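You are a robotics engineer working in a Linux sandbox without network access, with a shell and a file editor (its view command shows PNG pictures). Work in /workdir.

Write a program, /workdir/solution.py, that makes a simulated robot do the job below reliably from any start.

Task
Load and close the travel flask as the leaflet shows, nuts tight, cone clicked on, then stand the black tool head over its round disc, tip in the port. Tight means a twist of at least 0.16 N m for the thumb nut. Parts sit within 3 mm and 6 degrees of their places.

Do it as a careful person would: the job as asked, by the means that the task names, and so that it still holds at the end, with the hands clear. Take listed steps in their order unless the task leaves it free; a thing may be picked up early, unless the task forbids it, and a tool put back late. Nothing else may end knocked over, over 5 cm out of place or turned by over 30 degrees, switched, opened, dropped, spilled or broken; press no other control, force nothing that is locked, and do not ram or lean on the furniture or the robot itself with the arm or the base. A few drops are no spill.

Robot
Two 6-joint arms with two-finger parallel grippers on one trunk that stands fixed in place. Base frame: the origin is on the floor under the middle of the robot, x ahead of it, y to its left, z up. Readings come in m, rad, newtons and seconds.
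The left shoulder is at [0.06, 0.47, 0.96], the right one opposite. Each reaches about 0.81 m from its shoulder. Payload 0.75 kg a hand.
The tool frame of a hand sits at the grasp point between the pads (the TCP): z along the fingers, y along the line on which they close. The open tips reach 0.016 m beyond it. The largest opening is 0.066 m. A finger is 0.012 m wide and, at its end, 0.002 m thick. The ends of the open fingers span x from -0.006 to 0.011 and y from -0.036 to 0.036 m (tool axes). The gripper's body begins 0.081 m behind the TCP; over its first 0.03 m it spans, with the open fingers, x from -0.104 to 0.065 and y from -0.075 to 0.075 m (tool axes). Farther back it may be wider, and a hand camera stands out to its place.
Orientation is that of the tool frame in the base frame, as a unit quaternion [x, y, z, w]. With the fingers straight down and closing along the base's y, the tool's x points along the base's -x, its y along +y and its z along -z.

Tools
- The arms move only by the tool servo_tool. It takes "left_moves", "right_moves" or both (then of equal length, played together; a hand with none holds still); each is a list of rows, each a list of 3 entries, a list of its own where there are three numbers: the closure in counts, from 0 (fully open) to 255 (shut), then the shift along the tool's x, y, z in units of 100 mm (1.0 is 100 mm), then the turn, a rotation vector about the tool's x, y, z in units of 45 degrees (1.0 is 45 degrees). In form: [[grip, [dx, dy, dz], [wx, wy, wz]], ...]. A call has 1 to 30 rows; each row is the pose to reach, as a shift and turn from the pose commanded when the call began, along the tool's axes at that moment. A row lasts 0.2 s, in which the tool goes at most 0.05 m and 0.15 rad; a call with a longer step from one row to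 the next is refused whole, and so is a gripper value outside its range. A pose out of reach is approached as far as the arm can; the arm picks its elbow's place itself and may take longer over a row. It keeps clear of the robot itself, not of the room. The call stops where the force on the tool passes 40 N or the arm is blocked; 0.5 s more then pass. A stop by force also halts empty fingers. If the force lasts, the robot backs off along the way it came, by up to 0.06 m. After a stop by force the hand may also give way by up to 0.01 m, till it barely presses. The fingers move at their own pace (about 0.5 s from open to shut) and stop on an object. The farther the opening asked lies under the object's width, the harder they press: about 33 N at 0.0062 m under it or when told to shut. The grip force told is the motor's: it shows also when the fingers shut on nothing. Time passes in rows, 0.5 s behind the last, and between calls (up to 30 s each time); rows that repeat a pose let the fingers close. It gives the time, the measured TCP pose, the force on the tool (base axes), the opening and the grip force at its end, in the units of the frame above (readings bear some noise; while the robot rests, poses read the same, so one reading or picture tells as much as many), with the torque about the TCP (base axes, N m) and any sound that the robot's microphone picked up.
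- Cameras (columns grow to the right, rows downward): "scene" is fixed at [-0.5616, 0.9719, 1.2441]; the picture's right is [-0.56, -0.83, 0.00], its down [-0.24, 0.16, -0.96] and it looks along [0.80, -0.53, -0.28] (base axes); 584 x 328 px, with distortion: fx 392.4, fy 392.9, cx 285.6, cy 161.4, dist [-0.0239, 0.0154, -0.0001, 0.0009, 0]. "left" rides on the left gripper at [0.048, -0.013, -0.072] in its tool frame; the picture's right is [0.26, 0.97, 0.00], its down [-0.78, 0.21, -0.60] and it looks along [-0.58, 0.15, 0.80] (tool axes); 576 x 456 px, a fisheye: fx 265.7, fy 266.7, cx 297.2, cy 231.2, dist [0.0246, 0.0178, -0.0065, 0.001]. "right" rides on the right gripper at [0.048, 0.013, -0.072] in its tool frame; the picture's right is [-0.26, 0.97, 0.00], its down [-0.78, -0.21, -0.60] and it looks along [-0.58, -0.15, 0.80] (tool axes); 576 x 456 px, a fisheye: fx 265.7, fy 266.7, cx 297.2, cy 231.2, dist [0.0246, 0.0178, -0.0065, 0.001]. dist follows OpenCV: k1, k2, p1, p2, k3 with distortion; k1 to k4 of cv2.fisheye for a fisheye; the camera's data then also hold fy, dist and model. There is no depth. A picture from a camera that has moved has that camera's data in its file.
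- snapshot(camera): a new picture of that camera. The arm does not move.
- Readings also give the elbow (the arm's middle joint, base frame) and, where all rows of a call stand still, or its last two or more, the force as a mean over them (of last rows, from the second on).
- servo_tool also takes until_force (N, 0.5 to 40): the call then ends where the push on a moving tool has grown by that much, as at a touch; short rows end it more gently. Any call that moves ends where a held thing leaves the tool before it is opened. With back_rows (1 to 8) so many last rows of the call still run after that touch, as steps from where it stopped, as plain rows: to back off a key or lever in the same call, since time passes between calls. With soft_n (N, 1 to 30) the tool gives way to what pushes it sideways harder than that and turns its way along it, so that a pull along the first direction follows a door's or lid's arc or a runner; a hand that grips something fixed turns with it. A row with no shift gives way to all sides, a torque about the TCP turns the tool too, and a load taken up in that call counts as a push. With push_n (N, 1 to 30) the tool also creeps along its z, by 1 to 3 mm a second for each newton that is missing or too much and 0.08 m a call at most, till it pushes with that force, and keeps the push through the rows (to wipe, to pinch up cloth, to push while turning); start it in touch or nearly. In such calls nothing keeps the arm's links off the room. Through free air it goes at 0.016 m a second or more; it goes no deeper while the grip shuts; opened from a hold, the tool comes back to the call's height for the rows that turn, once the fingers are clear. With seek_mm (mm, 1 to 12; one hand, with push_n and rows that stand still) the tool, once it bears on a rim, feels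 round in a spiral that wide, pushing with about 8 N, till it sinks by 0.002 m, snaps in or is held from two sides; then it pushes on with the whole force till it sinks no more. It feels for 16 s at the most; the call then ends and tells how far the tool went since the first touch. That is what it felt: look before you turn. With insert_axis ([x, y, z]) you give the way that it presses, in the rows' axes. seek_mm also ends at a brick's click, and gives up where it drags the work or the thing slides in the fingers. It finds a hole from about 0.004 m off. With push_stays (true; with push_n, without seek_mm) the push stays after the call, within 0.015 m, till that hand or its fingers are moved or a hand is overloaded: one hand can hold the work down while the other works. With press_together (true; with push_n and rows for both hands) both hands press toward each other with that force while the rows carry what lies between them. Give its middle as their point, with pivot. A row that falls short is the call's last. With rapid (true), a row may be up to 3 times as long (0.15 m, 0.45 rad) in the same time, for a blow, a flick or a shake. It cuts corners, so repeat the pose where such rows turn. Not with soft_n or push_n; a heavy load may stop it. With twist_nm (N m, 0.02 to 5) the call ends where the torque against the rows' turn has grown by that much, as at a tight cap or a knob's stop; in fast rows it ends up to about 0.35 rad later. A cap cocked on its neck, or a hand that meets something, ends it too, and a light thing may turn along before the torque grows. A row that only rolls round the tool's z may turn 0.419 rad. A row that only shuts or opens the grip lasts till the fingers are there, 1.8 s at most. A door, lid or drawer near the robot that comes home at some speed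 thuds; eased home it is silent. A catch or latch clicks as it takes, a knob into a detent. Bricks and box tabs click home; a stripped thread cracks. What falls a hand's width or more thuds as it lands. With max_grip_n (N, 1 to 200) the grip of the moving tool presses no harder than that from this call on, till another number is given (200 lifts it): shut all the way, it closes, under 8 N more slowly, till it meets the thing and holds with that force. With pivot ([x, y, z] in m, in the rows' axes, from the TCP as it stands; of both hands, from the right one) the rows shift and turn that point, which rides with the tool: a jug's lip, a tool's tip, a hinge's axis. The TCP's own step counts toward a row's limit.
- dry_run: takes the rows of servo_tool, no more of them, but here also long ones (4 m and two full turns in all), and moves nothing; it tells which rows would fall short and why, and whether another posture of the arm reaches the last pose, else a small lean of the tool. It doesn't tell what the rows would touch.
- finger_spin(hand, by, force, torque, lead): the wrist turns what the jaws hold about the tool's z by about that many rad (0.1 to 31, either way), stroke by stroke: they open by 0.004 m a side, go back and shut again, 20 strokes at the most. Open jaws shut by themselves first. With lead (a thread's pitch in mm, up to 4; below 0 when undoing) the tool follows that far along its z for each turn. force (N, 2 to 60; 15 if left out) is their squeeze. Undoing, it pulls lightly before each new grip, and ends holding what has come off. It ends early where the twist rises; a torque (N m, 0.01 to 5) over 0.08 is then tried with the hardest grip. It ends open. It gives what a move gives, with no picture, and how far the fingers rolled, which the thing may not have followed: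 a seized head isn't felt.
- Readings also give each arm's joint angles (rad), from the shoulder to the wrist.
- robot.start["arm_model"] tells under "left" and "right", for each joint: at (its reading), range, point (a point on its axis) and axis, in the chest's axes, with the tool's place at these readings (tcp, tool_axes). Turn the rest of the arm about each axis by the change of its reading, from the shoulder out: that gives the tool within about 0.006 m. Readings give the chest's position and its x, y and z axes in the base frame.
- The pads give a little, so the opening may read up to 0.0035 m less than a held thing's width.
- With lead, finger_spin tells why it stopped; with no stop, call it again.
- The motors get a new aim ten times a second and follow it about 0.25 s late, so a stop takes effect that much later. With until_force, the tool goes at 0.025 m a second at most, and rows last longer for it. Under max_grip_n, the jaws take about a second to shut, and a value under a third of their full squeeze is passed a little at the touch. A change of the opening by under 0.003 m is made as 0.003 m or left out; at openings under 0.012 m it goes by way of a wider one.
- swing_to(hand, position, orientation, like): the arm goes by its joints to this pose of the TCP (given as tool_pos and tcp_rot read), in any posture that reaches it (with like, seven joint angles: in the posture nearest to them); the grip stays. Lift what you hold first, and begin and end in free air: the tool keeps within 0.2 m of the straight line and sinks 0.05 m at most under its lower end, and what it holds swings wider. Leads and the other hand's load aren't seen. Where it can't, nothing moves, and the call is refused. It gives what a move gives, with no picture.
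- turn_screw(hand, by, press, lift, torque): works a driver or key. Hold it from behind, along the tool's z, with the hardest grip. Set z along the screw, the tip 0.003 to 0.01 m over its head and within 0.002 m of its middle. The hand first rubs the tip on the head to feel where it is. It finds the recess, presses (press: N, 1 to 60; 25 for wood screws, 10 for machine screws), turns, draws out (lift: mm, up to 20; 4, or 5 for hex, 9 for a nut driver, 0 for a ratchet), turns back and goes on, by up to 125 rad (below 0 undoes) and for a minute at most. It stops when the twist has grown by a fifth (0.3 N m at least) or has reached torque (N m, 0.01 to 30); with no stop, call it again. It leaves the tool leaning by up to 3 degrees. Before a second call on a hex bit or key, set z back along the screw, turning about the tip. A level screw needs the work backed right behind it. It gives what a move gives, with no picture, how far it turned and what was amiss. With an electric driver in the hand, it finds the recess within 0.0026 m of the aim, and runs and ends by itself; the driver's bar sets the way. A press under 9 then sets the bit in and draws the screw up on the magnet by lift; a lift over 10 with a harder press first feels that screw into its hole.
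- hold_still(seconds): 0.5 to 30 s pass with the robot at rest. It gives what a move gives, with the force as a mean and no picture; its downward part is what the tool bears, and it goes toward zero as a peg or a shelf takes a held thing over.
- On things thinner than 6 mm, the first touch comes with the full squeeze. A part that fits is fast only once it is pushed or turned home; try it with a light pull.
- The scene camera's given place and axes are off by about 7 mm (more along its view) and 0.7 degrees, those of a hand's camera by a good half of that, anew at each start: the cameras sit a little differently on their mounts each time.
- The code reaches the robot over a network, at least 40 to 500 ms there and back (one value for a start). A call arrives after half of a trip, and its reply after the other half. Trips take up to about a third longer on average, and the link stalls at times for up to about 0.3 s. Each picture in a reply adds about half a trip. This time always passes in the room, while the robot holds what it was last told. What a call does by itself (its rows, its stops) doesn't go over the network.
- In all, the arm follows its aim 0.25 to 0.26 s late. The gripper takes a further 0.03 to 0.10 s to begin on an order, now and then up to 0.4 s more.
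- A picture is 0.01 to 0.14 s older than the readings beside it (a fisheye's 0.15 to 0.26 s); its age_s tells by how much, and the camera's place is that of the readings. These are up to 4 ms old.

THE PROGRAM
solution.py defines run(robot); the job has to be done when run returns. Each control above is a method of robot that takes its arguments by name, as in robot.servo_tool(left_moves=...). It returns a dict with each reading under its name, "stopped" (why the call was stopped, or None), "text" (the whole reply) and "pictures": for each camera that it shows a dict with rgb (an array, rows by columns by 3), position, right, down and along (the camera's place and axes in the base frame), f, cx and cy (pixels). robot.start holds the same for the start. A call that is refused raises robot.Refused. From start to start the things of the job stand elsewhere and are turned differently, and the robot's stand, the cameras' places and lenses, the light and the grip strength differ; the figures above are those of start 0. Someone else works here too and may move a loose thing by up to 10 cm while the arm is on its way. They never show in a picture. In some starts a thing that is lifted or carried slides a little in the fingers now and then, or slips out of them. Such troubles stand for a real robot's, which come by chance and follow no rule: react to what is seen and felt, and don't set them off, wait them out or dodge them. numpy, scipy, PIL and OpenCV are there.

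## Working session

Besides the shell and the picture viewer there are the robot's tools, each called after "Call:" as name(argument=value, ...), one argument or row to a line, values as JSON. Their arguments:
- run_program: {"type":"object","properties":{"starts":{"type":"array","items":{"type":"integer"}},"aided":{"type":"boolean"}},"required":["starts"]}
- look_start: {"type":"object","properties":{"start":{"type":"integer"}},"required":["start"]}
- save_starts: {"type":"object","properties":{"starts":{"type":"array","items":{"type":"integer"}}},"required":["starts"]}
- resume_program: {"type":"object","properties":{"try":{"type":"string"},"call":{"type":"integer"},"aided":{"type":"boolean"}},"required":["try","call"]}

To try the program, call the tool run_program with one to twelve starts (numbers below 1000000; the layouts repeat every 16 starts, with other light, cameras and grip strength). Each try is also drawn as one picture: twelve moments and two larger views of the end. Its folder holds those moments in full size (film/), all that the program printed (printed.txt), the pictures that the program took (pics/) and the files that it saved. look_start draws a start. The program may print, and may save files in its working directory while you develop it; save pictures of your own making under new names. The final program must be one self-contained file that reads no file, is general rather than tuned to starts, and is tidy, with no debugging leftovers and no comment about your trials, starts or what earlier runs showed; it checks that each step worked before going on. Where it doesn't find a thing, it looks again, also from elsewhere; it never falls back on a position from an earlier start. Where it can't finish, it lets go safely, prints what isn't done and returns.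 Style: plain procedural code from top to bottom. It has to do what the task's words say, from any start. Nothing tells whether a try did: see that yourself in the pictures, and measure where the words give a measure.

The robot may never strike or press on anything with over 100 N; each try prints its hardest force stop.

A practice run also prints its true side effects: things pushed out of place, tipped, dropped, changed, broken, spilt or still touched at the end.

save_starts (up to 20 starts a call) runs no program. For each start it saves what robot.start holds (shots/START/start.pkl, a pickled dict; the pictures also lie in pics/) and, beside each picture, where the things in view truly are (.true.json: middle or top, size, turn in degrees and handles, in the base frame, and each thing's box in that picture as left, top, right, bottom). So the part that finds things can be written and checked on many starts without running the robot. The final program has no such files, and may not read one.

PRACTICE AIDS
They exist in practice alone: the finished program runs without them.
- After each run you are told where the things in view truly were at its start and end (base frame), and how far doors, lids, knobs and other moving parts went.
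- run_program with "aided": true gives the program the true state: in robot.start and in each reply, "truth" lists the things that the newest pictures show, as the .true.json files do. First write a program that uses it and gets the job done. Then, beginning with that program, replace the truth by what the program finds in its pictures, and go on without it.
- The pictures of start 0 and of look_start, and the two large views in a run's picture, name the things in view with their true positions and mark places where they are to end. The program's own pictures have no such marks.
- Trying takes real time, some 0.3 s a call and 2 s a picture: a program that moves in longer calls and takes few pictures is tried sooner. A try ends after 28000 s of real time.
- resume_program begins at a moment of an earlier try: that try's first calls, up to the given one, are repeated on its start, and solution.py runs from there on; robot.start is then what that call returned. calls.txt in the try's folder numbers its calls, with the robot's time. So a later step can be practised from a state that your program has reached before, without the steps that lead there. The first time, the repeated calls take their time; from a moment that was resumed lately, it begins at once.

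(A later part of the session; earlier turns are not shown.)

```bash
cd /workdir && cat src/c_arm.py src/f_plan.py
```

```text
# ---------------------------------------------------------------- model of an arm

ELBOW_OFFSET, UPPER_ARM, FOREARM, HAND = 0.05955, 0.3, 0.3, 0.1997
LOWEST = np.array([-1.7, -1.0, 0.56, -1.9, 0.3, -2.99])
HIGHEST = np.array([1.7, 1.15, 2.8, 1.9, 2.12, 2.99])
# How far each joint gives way per newton metre, and how far friction holds it back: with no load,
# and as a share of what it gives way.
SAG = np.array([2.64, 2.64, 2.64, 7, 7, 7]) * 1e-3
SLACK, LOADED_SLACK = np.array([3.3, 2.45, 2.45, 1.8, 1.8, 4]) * 1e-3, 0.52

# What an arm learns about itself from its pictures: where its shoulder stands, the offsets of its
# joint readings, how its joints yield to weight, the error left near the present pose, and how
# its camera sits.
BASE, OFFSET, YIELD, LOCAL, MOUNT = (slice(i, i + 6) for i in range(0, 30, 6))
DOUBT = np.r_[[12 * MM] * 2, 6 * MM, [0.4 * DEG] * 2, 2 * DEG,
              np.array([1.2, 1.2, 1.5, 2, 1.5, 3]) * DEG,
              np.array([0.01, 0.08, 0.3, 0.8, 0.8, 0.01]) * DEG,
              [0.8 * MM] * 3, [0.2 * DEG] * 3,
              [4 * MM] * 3, [0.3 * DEG] * 3]


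def links(q):
    """The poses of elbow, wrist and tool as seen from the shoulder, for joint angles q."""
    q = np.moveaxis(np.asarray(q), -1, 0)
    elbow = turn(Z, q[0]) @ turn(Y, q[1]) @ shift(ELBOW_OFFSET, 0, UPPER_ARM)
    wrist = elbow @ turn(Y, q[2]) @ shift(z=FOREARM) @ turn(Z, q[3])
    return elbow, wrist, wrist @ turn(Y, q[4]) @ turn(Z, q[5]) @ shift(z=HAND)


def forward(q):
    return links(q)[2]


def backward(T):
    """The joint angles for a tool pose as seen from the shoulder; straight if it is too far."""
    wrist = T[..., :3, 3] - HAND * T[..., :3, 2]
    upper, crank = np.hypot(ELBOW_OFFSET, UPPER_ARM), np.arctan2(ELBOW_OFFSET, UPPER_ARM)
    bend = np.arccos(np.clip((length(wrist) ** 2 - upper ** 2 - FOREARM ** 2) / (2 * upper * FOREARM), -1, 1))
    waist = np.arctan2(wrist[..., 1], wrist[..., 0])
    shoulder = (np.arctan2(length(wrist[..., :2]), wrist[..., 2]) - crank
                - np.arctan2(FOREARM * np.sin(bend), upper + FOREARM * np.cos(bend)))
    rest = turn(Y, -shoulder - bend - crank) @ turn(Z, -waist) @ T
    return np.stack([waist, shoulder, bend + crank, np.arctan2(rest[..., 1, 2], rest[..., 0, 2]), lean(rest),
                     np.arctan2(rest[..., 2, 1], -rest[..., 2, 0])], -1)


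def joint_axes(q):
    """For each joint a point on its axis and the axis' direction."""
    elbow, wrist, tool = links(q)
    at_elbow, at_wrist = elbow[..., :3, 3], wrist[..., :3, 3]
    points = np.stack([0 * at_elbow, 0 * at_elbow, at_elbow, at_wrist, at_wrist, at_wrist], -2)
    axes = np.stack([0 * at_elbow + UP, elbow[..., :3, 1], elbow[..., :3, 1], wrist[..., :3, 2], wrist[..., :3, 1],
                     tool[..., :3, 2]], -2)
    return points, axes


def torques(q, point, force):
    """The torque about each joint of a force that acts at a point of the hand."""
    points, axes = joint_axes(q)
    return (np.cross(point[..., None, :] - points, force) * axes).sum(-1)


def weight(q):
    """The torque of the arm's own weight about each joint."""
    elbow, wrist, tool = (T[..., :3, 3] for T in links(q))
    return (torques(q, elbow / 2, -7.8 * UP) * (np.arange(6) < 2)
            + torques(q, (elbow + wrist) / 2, -7.8 * UP) * (np.arange(6) < 3)
            + torques(q, (wrist + tool) / 2, -8.8 * UP))


def tool_pose(arm, q=None, state=None):
    """Where the tool truly is when the joints read q."""
    q = arm.q if q is None else q
    state = arm.state if state is None else state
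    true = q + state[..., OFFSET] + state[..., YIELD] * weight(q)
    return arm.base @ nudge(state[..., BASE]) @ forward(true) @ nudge(state[..., LOCAL])


def camera_pose(arm, q=None, state=None):
    state = arm.state if state is None else state
    return tool_pose(arm, q, state) @ arm.mount @ nudge(state[..., MOUNT])


def joints_for(arm, T):
    """What the joints read when the tool truly is at pose T."""
    true = backward(inverse(arm.base @ nudge(arm.state[BASE])) @ T @ inverse(nudge(arm.state[LOCAL])))
    q = true - arm.state[OFFSET]
    return q - arm.state[YIELD] * weight(q)


def in_reach(q):
    return ((q > LOWEST) & (q < HIGHEST)).all(-1)


def take_readings(reply):
    """Keep each arm's readings; the tool's position refines the coarsely rounded joint angles."""
    for arm in cell.arms:
        q = np.array(reply[arm.name + "_joint angles"])[[0, 1, 3, 4, 5, 6]] * arm.signs
        tool = forward(q)[:3, 3]
        slope = torques(q, np.tile(tool, (3, 1)), np.eye(3)[:, None])
        miss = np.array(reply[arm.name + "_tool_pos"]) - arm.shoulder - tool
        arm.q = q + slope.T @ np.linalg.solve(slope @ slope.T + 0.2 ** 2 * np.eye(3), miss)
        arm.opening = reply[arm.name + "_width"]
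        arm.force = np.array(reply.get(arm.name + "_mean force", reply[arm.name + "_wrist_force"]))


def new_arm(name, side):
    right, along = np.array([0.2563 * side, 0.9666, 0]), np.array([-0.5768, 0.153 * side, 0.8024])
    axes = Rotation.from_matrix(np.c_[right, np.cross(along, right), along]).as_matrix()
    shoulder = np.array([0.06, 0.47 * side, 0.96])
    return Record(name=name, side=side, shoulder=shoulder, signs=np.array([-side, 1, 1, -side, 1, -side]),
                  base=frame(position=shoulder), mount=frame(axes, (0.0484, -0.013 * side, -0.0723)),
                  state=np.zeros(30), doubt=np.diag(DOUBT ** 2), looked_from=None, parked=False, grip=0, part=None,
                  aim=None, aim_known=False,
                  board_colour=np.array([150, 160, 175]))
# ---------------------------------------------------------------- planning

LIFT, BACK_OFF, BRUSHING, HOP_COST = 30 * MM, 45 * MM, -3.5 * MM, 1.2
ROUND = turn(Z, np.arange(24) * 15 * DEG)
MARGINS = np.r_[np.tile(np.repeat(np.interp(FINGER[:, 0], (-0.05, 0.01), (4 * MM, 0.8 * MM)), 6), 2),
                np.full(len(PALM), 4 * MM)]


def pinch(height, beyond, pitch, skew=0, middle=PAD_MIDDLE):
    """The hand's pose on a turned part, gripping across its axis at a height, the tips so far beyond it.

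    With a positive pitch the hand leans so that its camera is raised. With a skew the fingers turn
    the part as they close.
    """
    return shift(z=height) @ turn(Y, np.pi + pitch) @ turn(Z, skew) @ shift(-middle, 0, beyond - FINGER_TIP)


def pinch_over(height, lowest, pitch, **options):
    """The same, as deep as keeps the finger tips over the lowest height."""
    beyond = (height - lowest - 6.5 * MM * abs(np.sin(pitch))) / np.cos(pitch)
    return pinch(height, np.clip(beyond, 3 * MM, 11 * MM), pitch, **options)


def allow_grips(shape, width, room, grips, spins=ROUND):
    """Give a shape its grips, each a pose of the hand and a cost, and the turns that leave it alike."""
    shape.width, shape.opening, shape.spins = width * MM, min(width * MM + room * MM, FULL_OPENING), spins
    shape.grips, shape.grip_costs = (np.array(column) for column in zip(*grips))


PITCHES = np.array([-52, -46, -40, -32, -24, -16, -8, 0, 8, 16, 24, 31, 37]) * DEG
allow_grips(PUCK, 12.2, 14, [(pinch_over(37.5 * MM, 28 * MM, p), 0) for p in PITCHES])
allow_grips(NUT, 24, 12, [(pinch_over(10.5 * MM, 4 * MM, p, middle=PAD_MIDDLE * (p != 0)), 0) for p in PITCHES])
allow_grips(DISC, 25.8, 14, [(pinch_over(16 * MM, 10.8 * MM, p), 0) for p in PITCHES])
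allow_grips(CONE, 53.5, 13, [(pinch_over(8 * MM, 2.5 * MM, p), 0) for p in PITCHES])
allow_grips(LID, 48.2, 16, [(turn(Z, a * DEG) @ shift(y=side * 72.6 * MM) @ pinch_over(5 * MM, 1 * MM, p * DEG), 0)
                            for side in (-1, 1) for a in (-32 * side, -48 * side) for p in (-15, 0, 15)], ROUND[::12])
# The tool head is held near its centre of mass; the shallow grips nearer its tip only serve to draw it closer.
allow_grips(TOOL, 30, 11, [(pinch(z * MM, 9 * MM, side * p * DEG), ((130 - z) / 45) ** 2) for side in (-1, 1)
                           for z, p in ((106, 52), (112, 62), (117, 72), (122, 81), (124, 90), (124, 102), (124, 114))]
            + [(pinch(z * MM, 5.5 * MM, side * p * DEG, skew * DEG), 2 + (120 - z) / 40) for side in (-1, 1)
               for z, p in ((120, 118), (100, 112), (100, 122), (84, 120), (70, 126)) for skew in (-12, 12)],
            turn(Z, np.arange(72) * 5 * DEG))


def room_at(points, without=()):
    """How far points are from the furniture and from all bodies but some parts."""
    low, high = points.reshape(-1, 3).min(0) - HALO / 2, points.reshape(-1, 3).max(0) + HALO / 2
    room = np.full(points.shape[:-1], HALO / 2)
    for corner, opposite in FURNITURE:
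        if (corner < high).all() and (opposite > low).all():
            room = np.minimum(room, np.maximum(corner - points, points - opposite).max(-1))
    for shape, T in bodies(without):
        middle = (T @ shape.middle)[:3, 3]
        if length(middle - np.clip(middle, low, high)) < shape.size:
            room = np.minimum(room, distance(shape, T, points))
    return room


def clearance(arm, q, opening, without=(), load=None):
    """How much room the arm has to spare in postures q; load are points of a carried thing."""
    tool = tool_pose(arm, q)
    hand = apply(tool, np.vstack([finger_points(opening).reshape(-1, 3), PALM]))
    elbow, wrist = ((arm.base @ nudge(arm.state[BASE]) @ T)[..., None, :3, 3] for T in links(q + arm.state[OFFSET])[:2])
    forearm = wrist + (elbow - wrist) * np.linspace(0, 0.8, 9)[:, None] - 22 * MM * UP
    spare = np.minimum((room_at(hand, without) - MARGINS).min(-1), room_at(forearm, without).min(-1) - 15 * MM)
    return spare if load is None else np.minimum(spare, room_at(apply(tool, load), without).min(-1))


def posture_cost(arm, T):
    """How awkward tool poses are: leaning, with a low camera, stretched or near a joint's end."""
    q = joints_for(arm, T)
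    camera_height = unit(T[..., :3, :3] @ arm.mount[:3, 3])[..., 2]
    cost = (0.8 * (np.pi - lean(T)) ** 2 + 1.5 * ramp(camera_height, 0.75, -0.25) + 0.6 * ramp(q[..., 2], 0.85, 0.55)
            + 0.4 * ramp(q[..., 4], 0.7, 0.3) + 0.08 * q[..., 3] ** 2 + 0.015 * q[..., 5] ** 2)
    return np.where(in_reach(q), cost, np.inf), q


def working_cost(arm, part, T, rise, least=0):
    """The cost of taking or leaving a part with the hand at poses T; the part moves straight up by rise."""
    cost, q = posture_cost(arm, T)
    for away in (shift(z=rise) @ T, T @ shift(z=-BACK_OFF)):
        beside = joints_for(arm, away)
        cost[~in_reach(beside + [0, 0, 0.08, 0, 0, 0]) & ~in_reach(beside) | (abs(beside - q).max(-1) > 0.7)] = np.inf
    fine = np.isfinite(cost)
    if fine.any():
        spare = clearance(arm, q[fine], part.shape.opening, [part])
        cost[fine] += np.where(spare > least, 0.7 * np.maximum(1 - spare / (5 * MM), 0) ** 2, np.inf)
    return cost


def way_up(part):
    """The shifts by which a part is lifted: out of the flask, or out from under its collar first."""
    skin = apply(inverse(cell.flask) @ part.pose, part.shape.skin)
    out, low = length(skin[:, :2]), skin[:, 2].min()
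    if low > FLOOR / 2:
        return [shift(z=max(FLANGE + 10 * MM - low, LIFT))]
    aside = shift(*unit((part.pose - cell.flask)[:2, 3]) * (FLASK.radius + 5 * MM - out.min()), 4 * MM)
    return [aside, shift(z=LIFT) @ aside] if out.min() < FLASK.radius + 3 * MM else [shift(z=LIFT)]


def grip_table(part, T, rise, least=0, spins=None):
    """For a part at pose T, the cost of each arm, grip and spin."""
    poses = T @ (part.shape.spins if spins is None else spins) @ part.shape.grips[:, None]
    return np.array([working_cost(arm, part, poses, rise, least) for arm in cell.arms]) + part.shape.grip_costs[:, None]


def free_spots(part):
    """Poses on the board in which a part can be put down for a new grip."""
    shape = part.shape
    if shape is TOOL:
        points = level_grid((-0.05, -0.29), (0.06, -0.15), 0, 0.045).reshape(-1, 3)
        ways = [spin @ shift(z=1) @ turn(Y, lean(part.pose)) for spin in ROUND[::3]]
        spots = [resting(shape, frame((tipped(part.pose, way[:3, 2]))[:3, :3]), p) for p in points for way in ways]
    else:
        points = level_grid(BOARD[0] + 14 * MM, (BOARD[1, 0], 0.3 if shape is LID else 0), 0, 0.015).reshape(-1, 3)
        spots = [frame(tipped(part.pose, UP)[:3, :3], p) for p in points]
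    others, rated = bodies([part]) + PEGS, []
    for T in spots:
        skin = apply(T, shape.skin)
        room = min(distance(*body, skin).min() for body in others)
        edge = min((skin[:, :2] - BOARD[0]).min(), (BOARD[1] - skin[:, :2]).min())
        if room > 7 * MM and edge > min(0, 14 * MM - 0.8 * shape.radius):
            rated.append((T, 0.6 * ramp(room, 22 * MM, 5 * MM) + 0.3 * ramp(edge, 10 * MM, -10 * MM)))
    return rated


def plan(part, goal):
    """The next hop of the cheapest way to a goal: arm, hand pose, and where the part goes."""
    rise = way_up(part)[-1][2, 3]
    take = grip_table(part, part.pose, rise)
    if not np.isfinite(take.min()):
        take = grip_table(part, part.pose, rise, BRUSHING)
    put = grip_table(part, goal.pose, goal.rise).min(-1) * goal.weight + goal.grip_costs
    ways = [(take.min(-1) + put, goal.pose)]
    if ways[0][0].min() > take.min() + put.min() + HOP_COST or not np.isfinite(ways[0][0].min()):
        spots, spins = free_spots(part), part.shape.spins[::len(part.shape.spins) // 25 + 1]
        tables = np.array([grip_table(part, T, LIFT, 0, spins).min(-1) + cost for T, cost in spots])
        tables = tables.reshape((-1,) + put.shape)
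        onward = np.minimum(put, (tables + (tables + put).min((1, 2), keepdims=True)).min(0, initial=np.inf) + HOP_COST)
        ways += [(take.min(-1) + table + (table + onward).min() + HOP_COST, T) for table, (T, _) in zip(tables, spots)]
    costs, place = min(ways, key=lambda way: way[0].min())
    if not np.isfinite(costs.min()):
        return None
    side, grip = np.unravel_index(costs.argmin(), costs.shape)
    return Record(arm=cell.arms[side], grip=part.shape.spins[take[side, grip].argmin()] @ part.shape.grips[grip],
                  place=place, last=place is goal.pose, cost=costs.min())
```

```bash
cd /workdir && cat src/g_motion.py src/h_looking.py
```

```text
# ---------------------------------------------------------------- moving

FAST, SLOW, CREEP = 28 * MM, 9 * MM, 2 * MM
SHOULDER = np.eye(6)[1]
PARKED = np.array([0, -0.3, 1.55, 0, 1.75, 0])


def order(name, **arguments):
    reply = getattr(cell.robot, name)(**arguments)
    take_readings(reply)
    cell.sounds += [line for line in reply["text"].splitlines() if line.startswith("heard:")]
    return reply


def sag(arm, q):
    """How far the joints give way under the weight of the arm and of what it holds."""
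    if not arm.part:
        return SAG * weight(q)
    middle = (forward(q) @ arm.part.in_hand @ arm.part.shape.middle)[:3, 3]
    return SAG * (weight(q) + torques(q, middle, -arm.part.shape.weight * UP))


def slack(sagged):
    return SLACK + LOADED_SLACK * abs(sagged)


def lose_aim(arm):
    """The robot has changed the commanded pose by itself, so it can only be guessed."""
    arm.aim, arm.aim_known = arm.q - sag(arm, arm.q), False


def holds(arm, shape):
    return -5 * MM < arm.opening - shape.width < 3 * MM


def play(arm, aims, **options):
    """Command a row of joint aims. Gives the reason if the robot stopped on the way, else None."""
    for first in range(0, len(aims), 22):
        steps = gap(forward(arm.aim), forward(aims[first:first + 22])) / np.repeat([0.1, 45 * DEG], 3)
        rows = [[arm.grip, step[:3].tolist(), step[3:].tolist()] for step in steps]
        stopped = order("servo_tool", **{arm.name + "_moves": rows}, **options)["stopped"]
        arm.aim = aims[first:first + 22][-1]
        if stopped or "push_n" in options:
            lose_aim(arm)
        if arm.part and not holds(arm, arm.part.shape):
            raise Lost
        if stopped:
            return stopped
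    return None


def densely(vias, count=24):
    vias = np.array(vias)
    return np.vstack([np.linspace(a, b, count, endpoint=False) for a, b in zip(vias, vias[1:])] + [vias[-1]])


def move(arm, vias, pace=FAST, rest=3, **options):
    """Go through joint readings, so far a row. Each joint is led by as much as friction holds it back."""
    path = densely([arm.q, *vias])
    steps = gap(forward(path[:-1]), forward(path[1:]))
    effort = np.r_[0, np.cumsum(np.maximum(length(steps[:, :3]) / pace, length(steps[:, 3:]) / min(0.105, 9 * pace)))]
    share = np.linspace(0, 1, int(1.2 * effort[-1]) + 3)[1:]
    share = share - 0.4 * np.sin(2 * np.pi * share) / (2 * np.pi) * 0.5
    sagged = sag(arm, arm.q)
    lead = np.clip((arm.aim - arm.q + sagged) / slack(sagged), -1, 1)
    expected, aims = arm.q, []
    for q in np.stack([np.interp(share * effort[-1], effort, column) for column in path.T], 1):
        moves, sagged = abs(q - expected) > 0.6e-3, sag(arm, q)
        lead = np.where(moves, np.sign(q - expected), lead)
        expected = np.where(moves, q, expected)
        aims.append(expected - sagged + lead * slack(sagged))
    return play(arm, np.array(aims + aims[-1:] * rest), **options)


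def glide(arm, *poses, pace=SLOW, **options):
    """Move the tool along straight lines through poses."""
    poses = [tool_pose(arm), *poses]
    way = np.vstack([between(A, B, np.arange(1, 6) / 5) for A, B in zip(poses, poses[1:])])
    return move(arm, joints_for(arm, way), pace, **options)


def steer(arm, T, tolerance, point=np.eye(4), tries=6):
    """Correct the tool's pose till a point of the hand is where it would be at pose T."""
    for attempt in range(tries + 1):
        goal = joints_for(arm, T)
        wrist_off = abs(goal - arm.q)[3:] > [0.012, 0.012, 0.008]
        goal[3:] = np.where(wrist_off, goal[3:], arm.q[3:])
        for _ in range(2):
            near = tool_pose(arm, goal + np.r_[np.zeros((1, 6)), 1e-5 * np.eye(6)[:3]]) @ point
            goal[:3] += np.linalg.solve((near[1:, :3, 3] - near[0, :3, 3]).T / 1e-5, (T @ point - near[0])[:3, 3])
        miss = (tool_pose(arm) @ point - T @ point)[:3, 3]
        if attempt == tries or (length(miss * [1, 1, 0.5]) < tolerance and not wrist_off.any()):
            return length(miss[:2])
        move(arm, [goal], SLOW)


def set_opening(arm, opening):
    grip = int(np.clip(255 * (1 - opening / FULL_OPENING), 0, 255))
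    if grip != arm.grip:
        arm.grip = grip
        play(arm, np.array([arm.aim] * 3))


def route(arm, goal):
    """The lowest free way to a posture: up at the shoulder, across, and down again."""
    part = arm.part
    load = apply(part.in_hand, part.shape.skin) if part else None
    best = None
    lifts = [(a, b) for a in np.arange(7) * 0.07 for b in np.arange(7) * 0.07]
    for first, second in sorted(lifts, key=lambda lift: sum(lift) + 0.3 * max(lift)):
        vias = [arm.q - first * SHOULDER, goal - second * SHOULDER, goal]
        path = np.vstack([densely([arm.q, vias[0]], 3), densely(vias[:2], 22), densely(vias[1:], 3)])
        spare = clearance(arm, path, arm.opening, [part], load)
        tips = tool_pose(arm, path)[:, :3, 3]
        from_ends = length(tips - tips[0]), length(tips - tips[-1])
        wanted = np.minimum(np.minimum(spare[0] + 0.3 * from_ends[0], spare[-1] + 0.3 * from_ends[1]), 14 * MM)
        lack = max((wanted - spare).max(), (min(tips[0, 2], tips[-1, 2], 70 * MM) - tips[:, 2]).max())
        if best is None or lack < best[0]:
            best = lack, vias
        if lack < 2 * MM:
            break
    return best[1]


def swing(arm, q):
    """Go to a posture by the robot's own way, after which the commanded pose is known."""
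    aim = q - sag(arm, q)
    T = frame(position=arm.shoulder) @ forward(aim)
    stopped = order("swing_to", hand=arm.name, position=T[:3, 3].tolist(),
                    orientation=Rotation.from_matrix(T[:3, :3]).as_quat().tolist(),
                    like=np.insert(aim * arm.signs, 2, 0).tolist())["stopped"]
    arm.aim, arm.aim_known = aim, not stopped


def go(arm, q):
    """Take an arm to a posture through free air."""
    if not arm.aim_known:
        swing(arm, arm.q)
    return move(arm, route(arm, q))


def park(arm):
    if not arm.parked:
        go(arm, PARKED)
        arm.parked = True


def travel(arm, T):
    """Take a hand to a pose through free air, with the other one out of the way."""
    for other in cell.arms:
        if other is not arm:
            park(other)
    arm.parked = False
    return go(arm, joints_for(arm, T))
# ---------------------------------------------------------------- looking

def snap(arm):
    order("hold_still", seconds=0.5)
    return new_view(arm, cell.robot.snapshot(camera=arm.name)["pictures"][arm.name])


def look(arm):
    view = snap(arm)
    localise(view)
    balance_colours(view)
    return view


def viewpoint(arm, point, away, unlike=()):
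    """A hand pose that shows a point from so far beyond the finger tips, and its cost."""
    poses = (shift(*point) @ ROUND[:, None] @ turn(Y, np.pi + np.arange(-50, 51, 10) * DEG)
             @ shift(0, 0, -away - FINGER_TIP)).reshape(-1, 4, 4)
    cost, q = posture_cost(arm, poses)
    fine = np.isfinite(cost)
    if fine.any():
        cost[fine] += np.where(clearance(arm, q[fine], FULL_OPENING) > 14 * MM, 0, np.inf)
    cost += np.where(poses[:, 2, 3] > 75 * MM, 0.1 * length(q - arm.q), np.inf)
    eyes = (poses @ arm.mount)[:, :3, 3]
    for view in unlike:
        cost += 2 * ramp(length(eyes - view.camera[:3, 3]), 90 * MM, 0)
    return poses[cost.argmin()], cost.min()


def look_at(point, away, unlike=(), arms=None):
    """Look at a point with whichever free hand sees it best."""
    options = [(*viewpoint(arm, point, away, unlike), arm) for arm in arms or cell.arms if not arm.part]
    T, cost, arm = min(options, key=lambda option: option[1] + 0.3 * option[2].parked)
    if not np.isfinite(cost):
        return None
    travel(arm, T)
    set_opening(arm, FULL_OPENING)
    return look(arm)


def find_flask():
    """Find the flask roughly with the left hand's camera and set the frame of the work there."""
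    arm = cell.arms[0]
    view = new_view(arm, cell.robot.start["pictures"][arm.name])
    for x, y in ((0.3, 0.15), (0.34, 0.3), (0.32, 0), (0.42, 0.15), (0, 0)):
        point, strength = spot_flask(view)
        if strength > 0.24:
            for each in cell.arms:
                each.base = frame(position=each.shoulder - point)
            return
        if x:
            swing(arm, backward(shift(*([x, y, 1.07] - arm.shoulder)) @ turn(Y, 172 * DEG)))
            view = snap(arm)
    raise Trouble("the flask was not found")


def calibrate(arm):
    """Learn how a hand's camera sits, against the light board, and then where the arm stands."""
    views = []
    for attempt in range(4):
        travel(arm, viewpoint(arm, (0, (0.22 + 0.03 * attempt) * arm.side, 0), 0.16, views)[0])
        for opening in (30 * MM, FULL_OPENING):
            set_opening(arm, opening)
            views.append(snap(arm))
        if calibrate_mount(arm, views):
            flask = look_at((-0.03, (0.06 + 0.03 * attempt) * arm.side, 0.05), 0.16, arms=[arm])
            if flask and flask.support > 0.55 and localise(views[-1]):
                balance_colours(views[-1])
                return [flask, views[-1]]
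        arm.state, arm.doubt, arm.looked_from = np.zeros(30), np.diag(DOUBT ** 2), None
    raise Trouble(f"the {arm.name} hand's camera does not find the board")


def believable(found):
    return found is not None and found.support > 0.45 and found.colour > 0.15 and found.score > 0.85


def settle(part, views, found):
    """Fit a part on the bench again, moved along the line of sight till it rests there."""
    T, shape = found.pose, part.shape
    if T[2, 3] > 25 * MM:
        return found
    level = lean(T) < (10 if shape is NUT else 7) * DEG
    T = tipped(T, UP) if level else T
    sight = (T @ shape.middle - views[0].camera)[:3, 3]
    for _ in range(2):
        skin = apply(T, shape.skin)
        T = shift(*sight / -sight[2] * np.clip((skin[:, 2] - ground(skin)).min(), -5 * MM, 5 * MM)) @ T
    rested = fit_part(part, views, T, (1, 1, 0.5) if level else 0.5, (0.05, 0.05, 0.3) if level else (2, 2, 0.1))
    return rested if rested.score > found.score - (0.25 if level else 0.1) else found


def refit(part, views):
    """Fit a part near its known place, and tell whether it is still there."""
    views = [prospect(view, part) for view in views]
    found = fit_part(part, views, part.pose, 3, (part.shape.wobble / 2,) * 2 + (0.1,))
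    found = settle(part, views, found)
    if part.shape is LID:
        found.pose = turn_lid(views, found.pose)
    note("refit", part, found)
    if believable(found):
        part.pose = found.pose
    return believable(found)


def search(part, views=()):
    """Find a part that is not where it was: in the pictures at hand, then from place to place."""
    near = [] if part.pose is None else [part.pose[:3, 3] * [1, 1, 0]]
    part.pose, views = None, list(views)
    for point in near + [(x, y, 0) for y in (-0.2, -0.36, 0.2, 0, -0.5) for x in (-0.08, 0.12)] + [None]:
        found = detect(part, views[-4:]) if views else None
        note("search", part, found)
        if believable(found):
            part.pose = found.pose
            return
        view = point is not None and look_at(point, 0.15, views)
        if view and view.localised:
            views.append(view)
    raise Trouble(f"the {part.name} was not found")


def turn_lid(views, T):
    """The lid's pose T, turned so that its holes lie on dark spots if the pictures show any."""
    angles = np.arange(0, 180, 0.25) * DEG
    spots = np.vstack([circle(r * MM, LID_TOP, 8, y=y)[:, :3] for y in (-STUD_OFFSET, STUD_OFFSET) for r in (1.8, 5)])
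    points, darkness = apply(T @ turn(Z, angles), spots), 0
    for view in views:
        pixels = project(view, points)
        shade = sample(view.image, pixels).mean(-1).reshape(-1, 2, 2, 8)
        seen = visible(view, points.reshape(-1, 3), view.others).reshape(-1, 2, 16).all(-1)
        darkness = darkness + (seen * np.maximum(shade[:, :, 1].min(-1) - shade[:, :, 0].mean(-1), 0)).sum(1)
    return T @ turn(Z, (angles[darkness.argmax()] + np.pi / 2) % np.pi - np.pi / 2) if darkness.max() > 0.06 else T


def find_ring(view, colour):
    """The pose of the flask's ring of a colour; None if the picture does not show it."""
    seats = turn(Z, np.arange(180) * 2 * DEG) @ shift(RING_OFFSET, 0, FLOOR)
    points = apply(seats, circle(27.2 * MM, 7.2 * MM, 40)[:, :3])
    seen = visible(view, points.reshape(-1, 3), bodies()).reshape(points.shape[:2])
    match = (sample(likeness(view, colour), project(view, points)) * seen).sum(1) / (seen.sum(1) + 5)
    if match.max() < 0.35:
        return None
    ring = Record(shape=RING, colour=colour, pose=None)
    return fit_part(ring, [prospect(view, ring)], seats[match.argmax()], (1, 1, 0.1), 0.1).pose


def survey():
    """Look over the board with both hands and find all parts."""
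    left, right = cell.arms
    views = calibrate(left)
    for part in cell.parts:
        if part.shape is PUCK:
            part.seat = find_ring(views[0], part.colour)
    views += calibrate(right)
    for point in ((0.15, -0.19, 0), (0.05, -0.36, 0), (-0.1, -0.38, 0), (-0.11, -0.24, 0)):
        views.append(look_at(point, 0.15, arms=[right]))
    views = [view for view in views if view and view.localised]
    for part in cell.parts:
        found = detect(part, views)
        if believable(found):
            part.pose = found.pose
    for part in cell.parts:
        if part.pose is None:
            search(part)
    for part in cell.parts:
        if part.shape is PUCK and part.seat is None:
            raise Trouble(f"the ring for the {part.name} was not found")
```

```bash
cd /workdir && cat src/i_handling.py src/j_nuts.py src/k_job.py
```

```text
# ---------------------------------------------------------------- taking and placing

def squeeze(arm):
    arm.grip = 255
    play(arm, np.array([arm.aim] * 4))


def drop_from_hand(arm):
    """Note that a hand no longer holds its part."""
    part = arm.part
    part.pose, part.arm, arm.part = pose_of(part), None, None


def measure_in_hand(arm):
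    """Look at the held part, and keep how it sits between the fingers, where it may have slid."""
    part, view = arm.part, look(arm)
    tool, views = tool_pose(arm), [prospect(view, part)]
    shifts, turns = part.shape.play
    found = fit_part(part, views, tool @ part.gripped, shifts, turns)
    slid = max((fit_part(part, views, tool @ part.gripped, 3 * np.array(shifts) + [0, 0, 1.5], 2.5 * np.array(turns), seed)
                for seed in range(3 if believable(found) else 12)), key=lambda each: each.score)
    note("in hand", part, found)
    if slid.score > found.score + 0.12 and slid.support > 0.4:
        found, part.gripped = slid, inverse(tool) @ slid.pose
        note("SLID", part, found)
    if found.support > 0.4:
        part.in_hand = inverse(tool) @ found.pose
    return view


def retreat(arm):
    glide(arm, tool_pose(arm) @ shift(z=-BACK_OFF), pace=FAST / 2)


def take(part, hop):
    """Grip a part as planned and lift it. Tells whether the hand has it."""
    arm, shape, planned = hop.arm, part.shape, part.pose
    set_opening(arm, shape.opening)
    travel(arm, part.pose @ hop.grip @ shift(z=-BACK_OFF))
    for away in (14 * MM, 0):
        view = look(arm)
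        if not refit(part, [view]):
            search(part, [view])
            return False
        T = part.pose @ hop.grip
        if length(gap(planned, part.pose) * [1, 1, 1, 0.04, 0.04, 0]) > 7 * MM:
            return False
        glide(arm, T @ shift(z=-away))
    steer(arm, T, 1.3 * MM, tries=2)
    note("grip", part, gap(T, tool_pose(arm)))
    squeeze(arm)
    if not holds(arm, shape):
        set_opening(arm, shape.opening)
        retreat(arm)
        return False
    part.in_hand = inverse(tool_pose(arm)) @ part.pose
    part.in_hand[Y, 3] = inverse(hop.grip)[Y, 3]
    if shape is not LID:
        part.in_hand = tipped(part.in_hand, unit(part.in_hand[:3, Z] * [1, 0, 1]))
        part.in_hand = part.in_hand @ turn(Z, np.arctan2(-part.in_hand[Y, X], part.in_hand[Y, Y]))
    part.gripped, part.arm, arm.part = part.in_hand, arm, part
    glide(arm, *(step @ tool_pose(arm) for step in way_up(part)))
    measure_in_hand(arm)
    return True


def hand_at(part, goal):
    """The turn of a goal pose at which the hand holds the part best."""
    poses = goal.pose @ part.shape.spins
    cost = working_cost(part.arm, part, poses @ inverse(part.in_hand), goal.rise, least=BRUSHING)
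    return poses[cost.argmin()] if np.isfinite(cost.min()) else None


def hover(part, place, height):
    """Bring a held part over its place, looking and correcting till it hangs there."""
    arm = part.arm
    for attempt in range(3):
        glide(arm, shift(z=height) @ place @ inverse(part.in_hand))
        measure_in_hand(arm)
        miss = (pose_of(part) - place)[:2, 3]
        note("hover", part, miss)
        if length(miss) < 1 * MM:
            break


def let_go(arm):
    shape = arm.part.shape
    drop_from_hand(arm)
    set_opening(arm, shape.opening)
    retreat(arm)


def height_over(part, place):
    return pose_of(part)[2, 3] - place[2, 3]


def sink(part, place, depth=1.5 * MM):
    """Lower a held part till it would lie so deep under its place."""
    glide(part.arm, shift(z=-depth) @ place @ inverse(part.in_hand), pace=CREEP)
    note("sunk", part, gap(place, pose_of(part)))
    note("force", part, part.arm.force / 1000)


def feel_for_hole(arm, force, width=4):
    play(arm, np.array([arm.aim] * 3), push_n=force, seek_mm=width, insert_axis=(-tool_pose(arm)[2, :3]).tolist())


def insert(part, place, depth):
    """Lower a held part into a seat that is so deep. Tells whether it went home."""
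    for attempt in range(4):
        hover(part, place, depth + 3 * MM)
        sink(part, place)
        if height_over(part, place) > 2.5 * MM and attempt:
            feel_for_hole(part.arm, 6)
            note("sought", part, gap(place, pose_of(part)))
        if height_over(part, place) < 2.5 * MM:
            return True
    return False


def carry(part, goal):
    """Take a held part to above a goal. Gives the turn of the goal that suits the hand."""
    place = hand_at(part, goal)
    travel(part.arm, shift(z=goal.rise) @ place @ inverse(part.in_hand))
    measure_in_hand(part.arm)
    return place


def set_down(part, spot):
    """Put a held part down on the board."""
    place = carry(part, Record(pose=spot, rise=LIFT))
    glide(part.arm, shift(z=5 * MM) @ place @ inverse(part.in_hand))
    sink(part, place)
    let_go(part.arm)


def fetch(part, goal):
    """Get a part into a hand that can bring it to its goal, setting it down between grips if need be."""
    for _ in range(10):
        if part.pose is None:
            search(part)
        hop = plan(part, goal)
        if hop is None:
            raise Trouble(f"no hand can bring the {part.name} to its place")
        note("plan", part, f"{hop.arm.name} last {hop.last} cost {hop.cost:.2f} to {hop.place[:3, 3] * 1000} lean {180 - lean(part.pose @ hop.grip) / DEG:.0f}")
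        if not take(part, hop):
            continue
        if hop.last:
            return carry(part, goal)
        set_down(part, hop.place)
    raise Trouble(f"the {part.name} could not be gripped")
# ---------------------------------------------------------------- screwing and pressing

ROLL = np.eye(6)[5]
SEATED_TWIST, TIGHT_TWIST = 0.1, 0.18


def plan_stroke(nut):
    """The best clockwise stroke round a nut: arm, the hand's pose on the nut at its start, and its angle."""
    step, best = 5 * DEG, None
    for arm in cell.arms:
        for pitch, grip in zip(PITCHES, NUT.grips):
            grips = turn(Z, -step * np.arange(144)) @ grip
            fine = np.isfinite(working_cost(arm, nut, nut.pose @ grips, 0))
            fine[1:] &= abs(np.diff(joints_for(arm, nut.pose @ grips), axis=0)).max(1) < 3 * step
            edges = np.flatnonzero(np.diff(np.r_[0, fine, 0]))
            for first, end in edges.reshape(-1, 2):
                angle = (end - first - 4) * step
                worth = angle / (0.25 + abs(pitch)) - 0.1 * (pitch < 0)
                if angle > 30 * DEG and (best is None or worth > best.worth):
                    best = Record(arm=arm, grip=grips[first + 2], angle=angle, upright=pitch == 0, worth=worth)
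    if best is None:
        raise Trouble(f"no hand can turn the {nut.name}")
    return best


def twist(nut, stroke, angle, step, **options):
    """Turn the hand clockwise about a nut, so far a row. Tells whether the robot stopped it."""
    arm = stroke.arm
    if stroke.upright:
        angles = np.r_[np.linspace(0, angle, int(abs(angle) / step) + 2)[1:], angle, angle]
        return play(arm, arm.aim + ROLL * angles[:, None], **options)
    tool = tool_pose(arm)
    axis = shift(*apply(tool, apply(inverse(tool) @ nut.pose, [[0, 0, 10 * MM]]) * [1, 0, 1])[0])
    way = axis @ turn(Z, np.linspace(0, -angle, 20)[1:]) @ inverse(axis) @ tool
    return move(arm, joints_for(arm, way), step / 9, **options)


def grip_nut(nut, stroke, look_first):
    """Open the fingers, go back to the start of the stroke and grip the nut again."""
    arm = stroke.arm
    set_opening(arm, NUT.opening + 6 * MM)
    start = nut.pose @ stroke.grip
    turned = (np.arctan2(start[1, 1], start[0, 1]) - np.arctan2(*tool_pose(arm)[1::-1, 1]) + 0.2) % (2 * np.pi) - 0.2
    move(arm, joints_for(arm, nut.pose @ turn(Z, np.linspace(-turned, 0, 20)[1:]) @ stroke.grip))
    if look_first:
        found = fit_part(nut, [prospect(look(arm), nut)], nut.pose, (2.5, 2.5, 2), 0.05)
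        note("refit", nut, found)
        if found.support > 0.4:
            nut.pose = shift(*found.pose[:2, 3], nut.pose[2, 3])
    steer(arm, nut.pose @ stroke.grip, 1.2 * MM, tries=2)
    squeeze(arm)
    if not holds(arm, NUT):
        raise Trouble(f"the {nut.name} is not between the fingers")


def screw_down(nut):
    """Turn a nut that sits on its stud till the wrist feels it tight."""
    nut.pose = shift(*nut.pose[:2, 3], FLANGE + LID_TOP + 0.7 * MM)
    stroke = plan_stroke(nut)
    note("stroke", nut, f"{stroke.arm.name} {stroke.angle / DEG:.0f} lean {180 - lean(stroke.grip) / DEG:.0f}")
    travel(stroke.arm, nut.pose @ stroke.grip @ shift(z=-BACK_OFF))
    glide(stroke.arm, nut.pose @ stroke.grip)
    cell.flask_still, tight = False, False
    for count in range(int(9 * 2 * np.pi / stroke.angle) + 3):
        grip_nut(nut, stroke, stroke.upright or count % 3 == 0)
        stopped = twist(nut, stroke, stroke.angle, 0.105, twist_nm=SEATED_TWIST)
        note("twisted", nut, stopped)
        if stopped:
            grip_nut(nut, stroke, True)
            tight = twist(nut, stroke, 0.5, 0.02, twist_nm=TIGHT_TWIST)
            note("twisted", nut, tight)
        if tight:
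            twist(nut, stroke, 0.15, 0.02)
            note("twisted", nut, "extra")
            break
    set_opening(stroke.arm, NUT.opening + 6 * MM)
    retreat(stroke.arm)
    if not tight:
        raise Trouble(f"the {nut.name} does not get tight")


def press(arm, force):
    """Push straight down with the finger tips, with about so many newtons, and ease off again."""
    tips = (forward(arm.q) @ shift(PAD_MIDDLE, 0, FINGER_TIP))[:3, 3]
    push, sagged = SAG * torques(arm.q, tips, -force * UP), sag(arm, arm.q)
    rest = arm.q - sagged
    lead = push + slack(sagged - push) * np.clip(push / 0.002, -1, 1)
    play(arm, rest + lead * np.minimum(np.arange(1, 19) / 15, 1)[:, None])
    note("pressed", None, f"{arm.force} {tool_pose(arm)[:3, 3] * 1000}")
    play(arm, np.linspace(arm.aim, rest, 6))


def click_on(cone):
    """Press on the cone's top with the finger tips, ever harder, till it is heard to snap home."""
    poses = (cone.pose @ shift(z=CONE.height) @ ROUND[:, None] @ turn(Y, np.pi + PITCHES)
             @ shift(-PAD_MIDDLE, 0, -FINGER_TIP)).reshape(-1, 4, 4)
    costs = np.array([working_cost(arm, cone, poses, LIFT) for arm in cell.arms])
    side, best = np.unravel_index(costs.argmin(), costs.shape)
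    arm, T, snapped = cell.arms[side], poses[best], False
    set_opening(arm, 25 * MM)
    travel(arm, shift(z=LIFT) @ T)
    for force in (28, 34, 40, 46):
        look(arm)
        glide(arm, shift(z=5 * MM) @ T)
        steer(arm, shift(z=5 * MM) @ T, 1.5 * MM, tries=2)
        glide(arm, T, pace=CREEP)
        cell.sounds.clear()
        press(arm, force)
        glide(arm, shift(z=15 * MM) @ T)
        snapped = any(word in sound for sound in cell.sounds for word in ("snap", "click"))
        if snapped:
            break
    retreat(arm)
    if not snapped:
        raise Trouble("the cone does not click on")
# ---------------------------------------------------------------- the job

def set_up(robot):
    cell.robot, cell.flask, cell.flask_still, cell.sounds = robot, np.eye(4), True, []
    cell.arms = [new_arm("left", 1), new_arm("right", -1)]
    cell.parts = [Record(name=name, shape=shape, colour=colour, pose=None, arm=None, seated=False) for name, shape, colour in (
        ("lid", LID, "white"), ("disc", DISC, "white"), ("teal puck", PUCK, "teal"), ("purple puck", PUCK, "purple"),
        ("orange puck", PUCK, "orange"), ("tool head", TOOL, "black"), ("cone", CONE, "black"),
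        ("first nut", NUT, "brass"), ("second nut", NUT, "brass"))]
    take_readings(robot.start)
    for arm in cell.arms:
        lose_aim(arm)


def new_goal(pose, rise, depth, weight=2, grip_costs=0):
    """A part's place, the height from which it is lowered there, and how deep its seat is."""
    return Record(pose=pose, rise=rise, depth=depth, weight=weight, grip_costs=grip_costs)


def sits_in(part, place, view):
    """Whether a picture shows a part in its place."""
    found = fit_part(part, [prospect(view, part)], place, 1.5, (2, 2, 0.1))
    note("refit", part, found)
    off = gap(place @ part.shape.middle, found.pose @ part.shape.middle)
    fine = found.support > 0.4 and length(off[:3]) < 3 * MM and length(off[3:5]) < 6 * DEG
    if fine:
        part.pose = frame(place[:3, :3], (*(found.pose @ part.shape.middle)[:2, 3], place[2, 3]))
    return fine


def recover(part):
    """Get the hand out of the way after a part has slipped from it, and find the part."""
    arm = part.arm
    drop_from_hand(arm)
    set_opening(arm, part.shape.opening)
    retreat(arm)
    search(part, [look(arm)])


def put_in(part, goal):
    """Bring a part to its place, till a picture shows it there."""
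    for _ in range(6):
        try:
            place = fetch(part, goal)
            arm = part.arm
            insert(part, place, goal.depth)
            let_go(arm)
            view = look(arm)
            if sits_in(part, place, view):
                part.seated = True
                return arm
            search(part, [view])
        except Lost:
            recover(part)
    raise Trouble(f"the {part.name} does not go into its place")


def follow_flask(lid):
    """Find the flask again by its lid, since it may have slid on the board."""
    view = look_at((cell.flask @ shift(z=FLANGE))[:3, 3], 0.11)
    found = fit_part(lid, [prospect(view, lid)], lid.pose, (3, 3, 0.5), (0.1, 0.1, 3))
    note("refit", lid, found)
    change = gap(lid.pose, found.pose) * [1, 1, 0, 0, 0, 1]
    if found.support > 0.4 and length(change * [1, 1, 0, 0, 0, STUD_OFFSET]) > 1.5 * MM:
        slide = lid.pose @ nudge(change) @ inverse(lid.pose)
        cell.flask = slide @ cell.flask
        for part in cell.parts:
            if part.seated and part.shape is not NUT:
                part.pose = slide @ part.pose
    cell.flask_still = True


def load_puck(puck):
    put_in(puck, new_goal(cell.flask @ puck.seat, 62 * MM, 8 * MM))


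def lay_lid(lid):
    put_in(lid, new_goal(cell.flask @ shift(z=FLANGE), 40 * MM, 26 * MM))


def fasten_nut(nut, lid, side):
    stud = cell.flask @ shift(0, side * STUD_OFFSET, STUD_TOP - 6 * MM)
    put_in(nut, new_goal(stud, 26 * MM, 6 * MM, 4, (PITCHES != 0) * 3))
    screw_down(nut)
    follow_flask(lid)


def lay_disc(disc, lid):
    put_in(disc, new_goal(lid.pose @ shift(z=RECESS), 35 * MM, LID_TOP - RECESS))


def fasten_cone(cone, disc):
    put_in(cone, new_goal(disc.pose @ shift(z=DISC_TOP + 1 * MM), 30 * MM, 11 * MM))
    click_on(cone)


def stand_tool(tool, cone):
    put_in(tool, new_goal(cone.pose @ shift(z=CONE.height - 46 * MM), 70 * MM, 45 * MM, 1, 3 * TOOL.grip_costs))


def steps():
    lid, disc, teal, purple, orange, tool, cone, first_nut, second_nut = cell.parts
    return [("find the flask", find_flask), ("find the parts", survey),
            ("load the teal puck", load_puck, teal), ("load the purple puck", load_puck, purple),
            ("load the orange puck", load_puck, orange), ("lay the lid on", lay_lid, lid),
            ("tighten the first nut", fasten_nut, first_nut, lid, 1),
            ("tighten the second nut", fasten_nut, second_nut, lid, -1),
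            ("lay the disc in", lay_disc, disc, lid), ("click the cone on", fasten_cone, cone, disc),
            ("stand the tool head in the port", stand_tool, tool, cone)]
```

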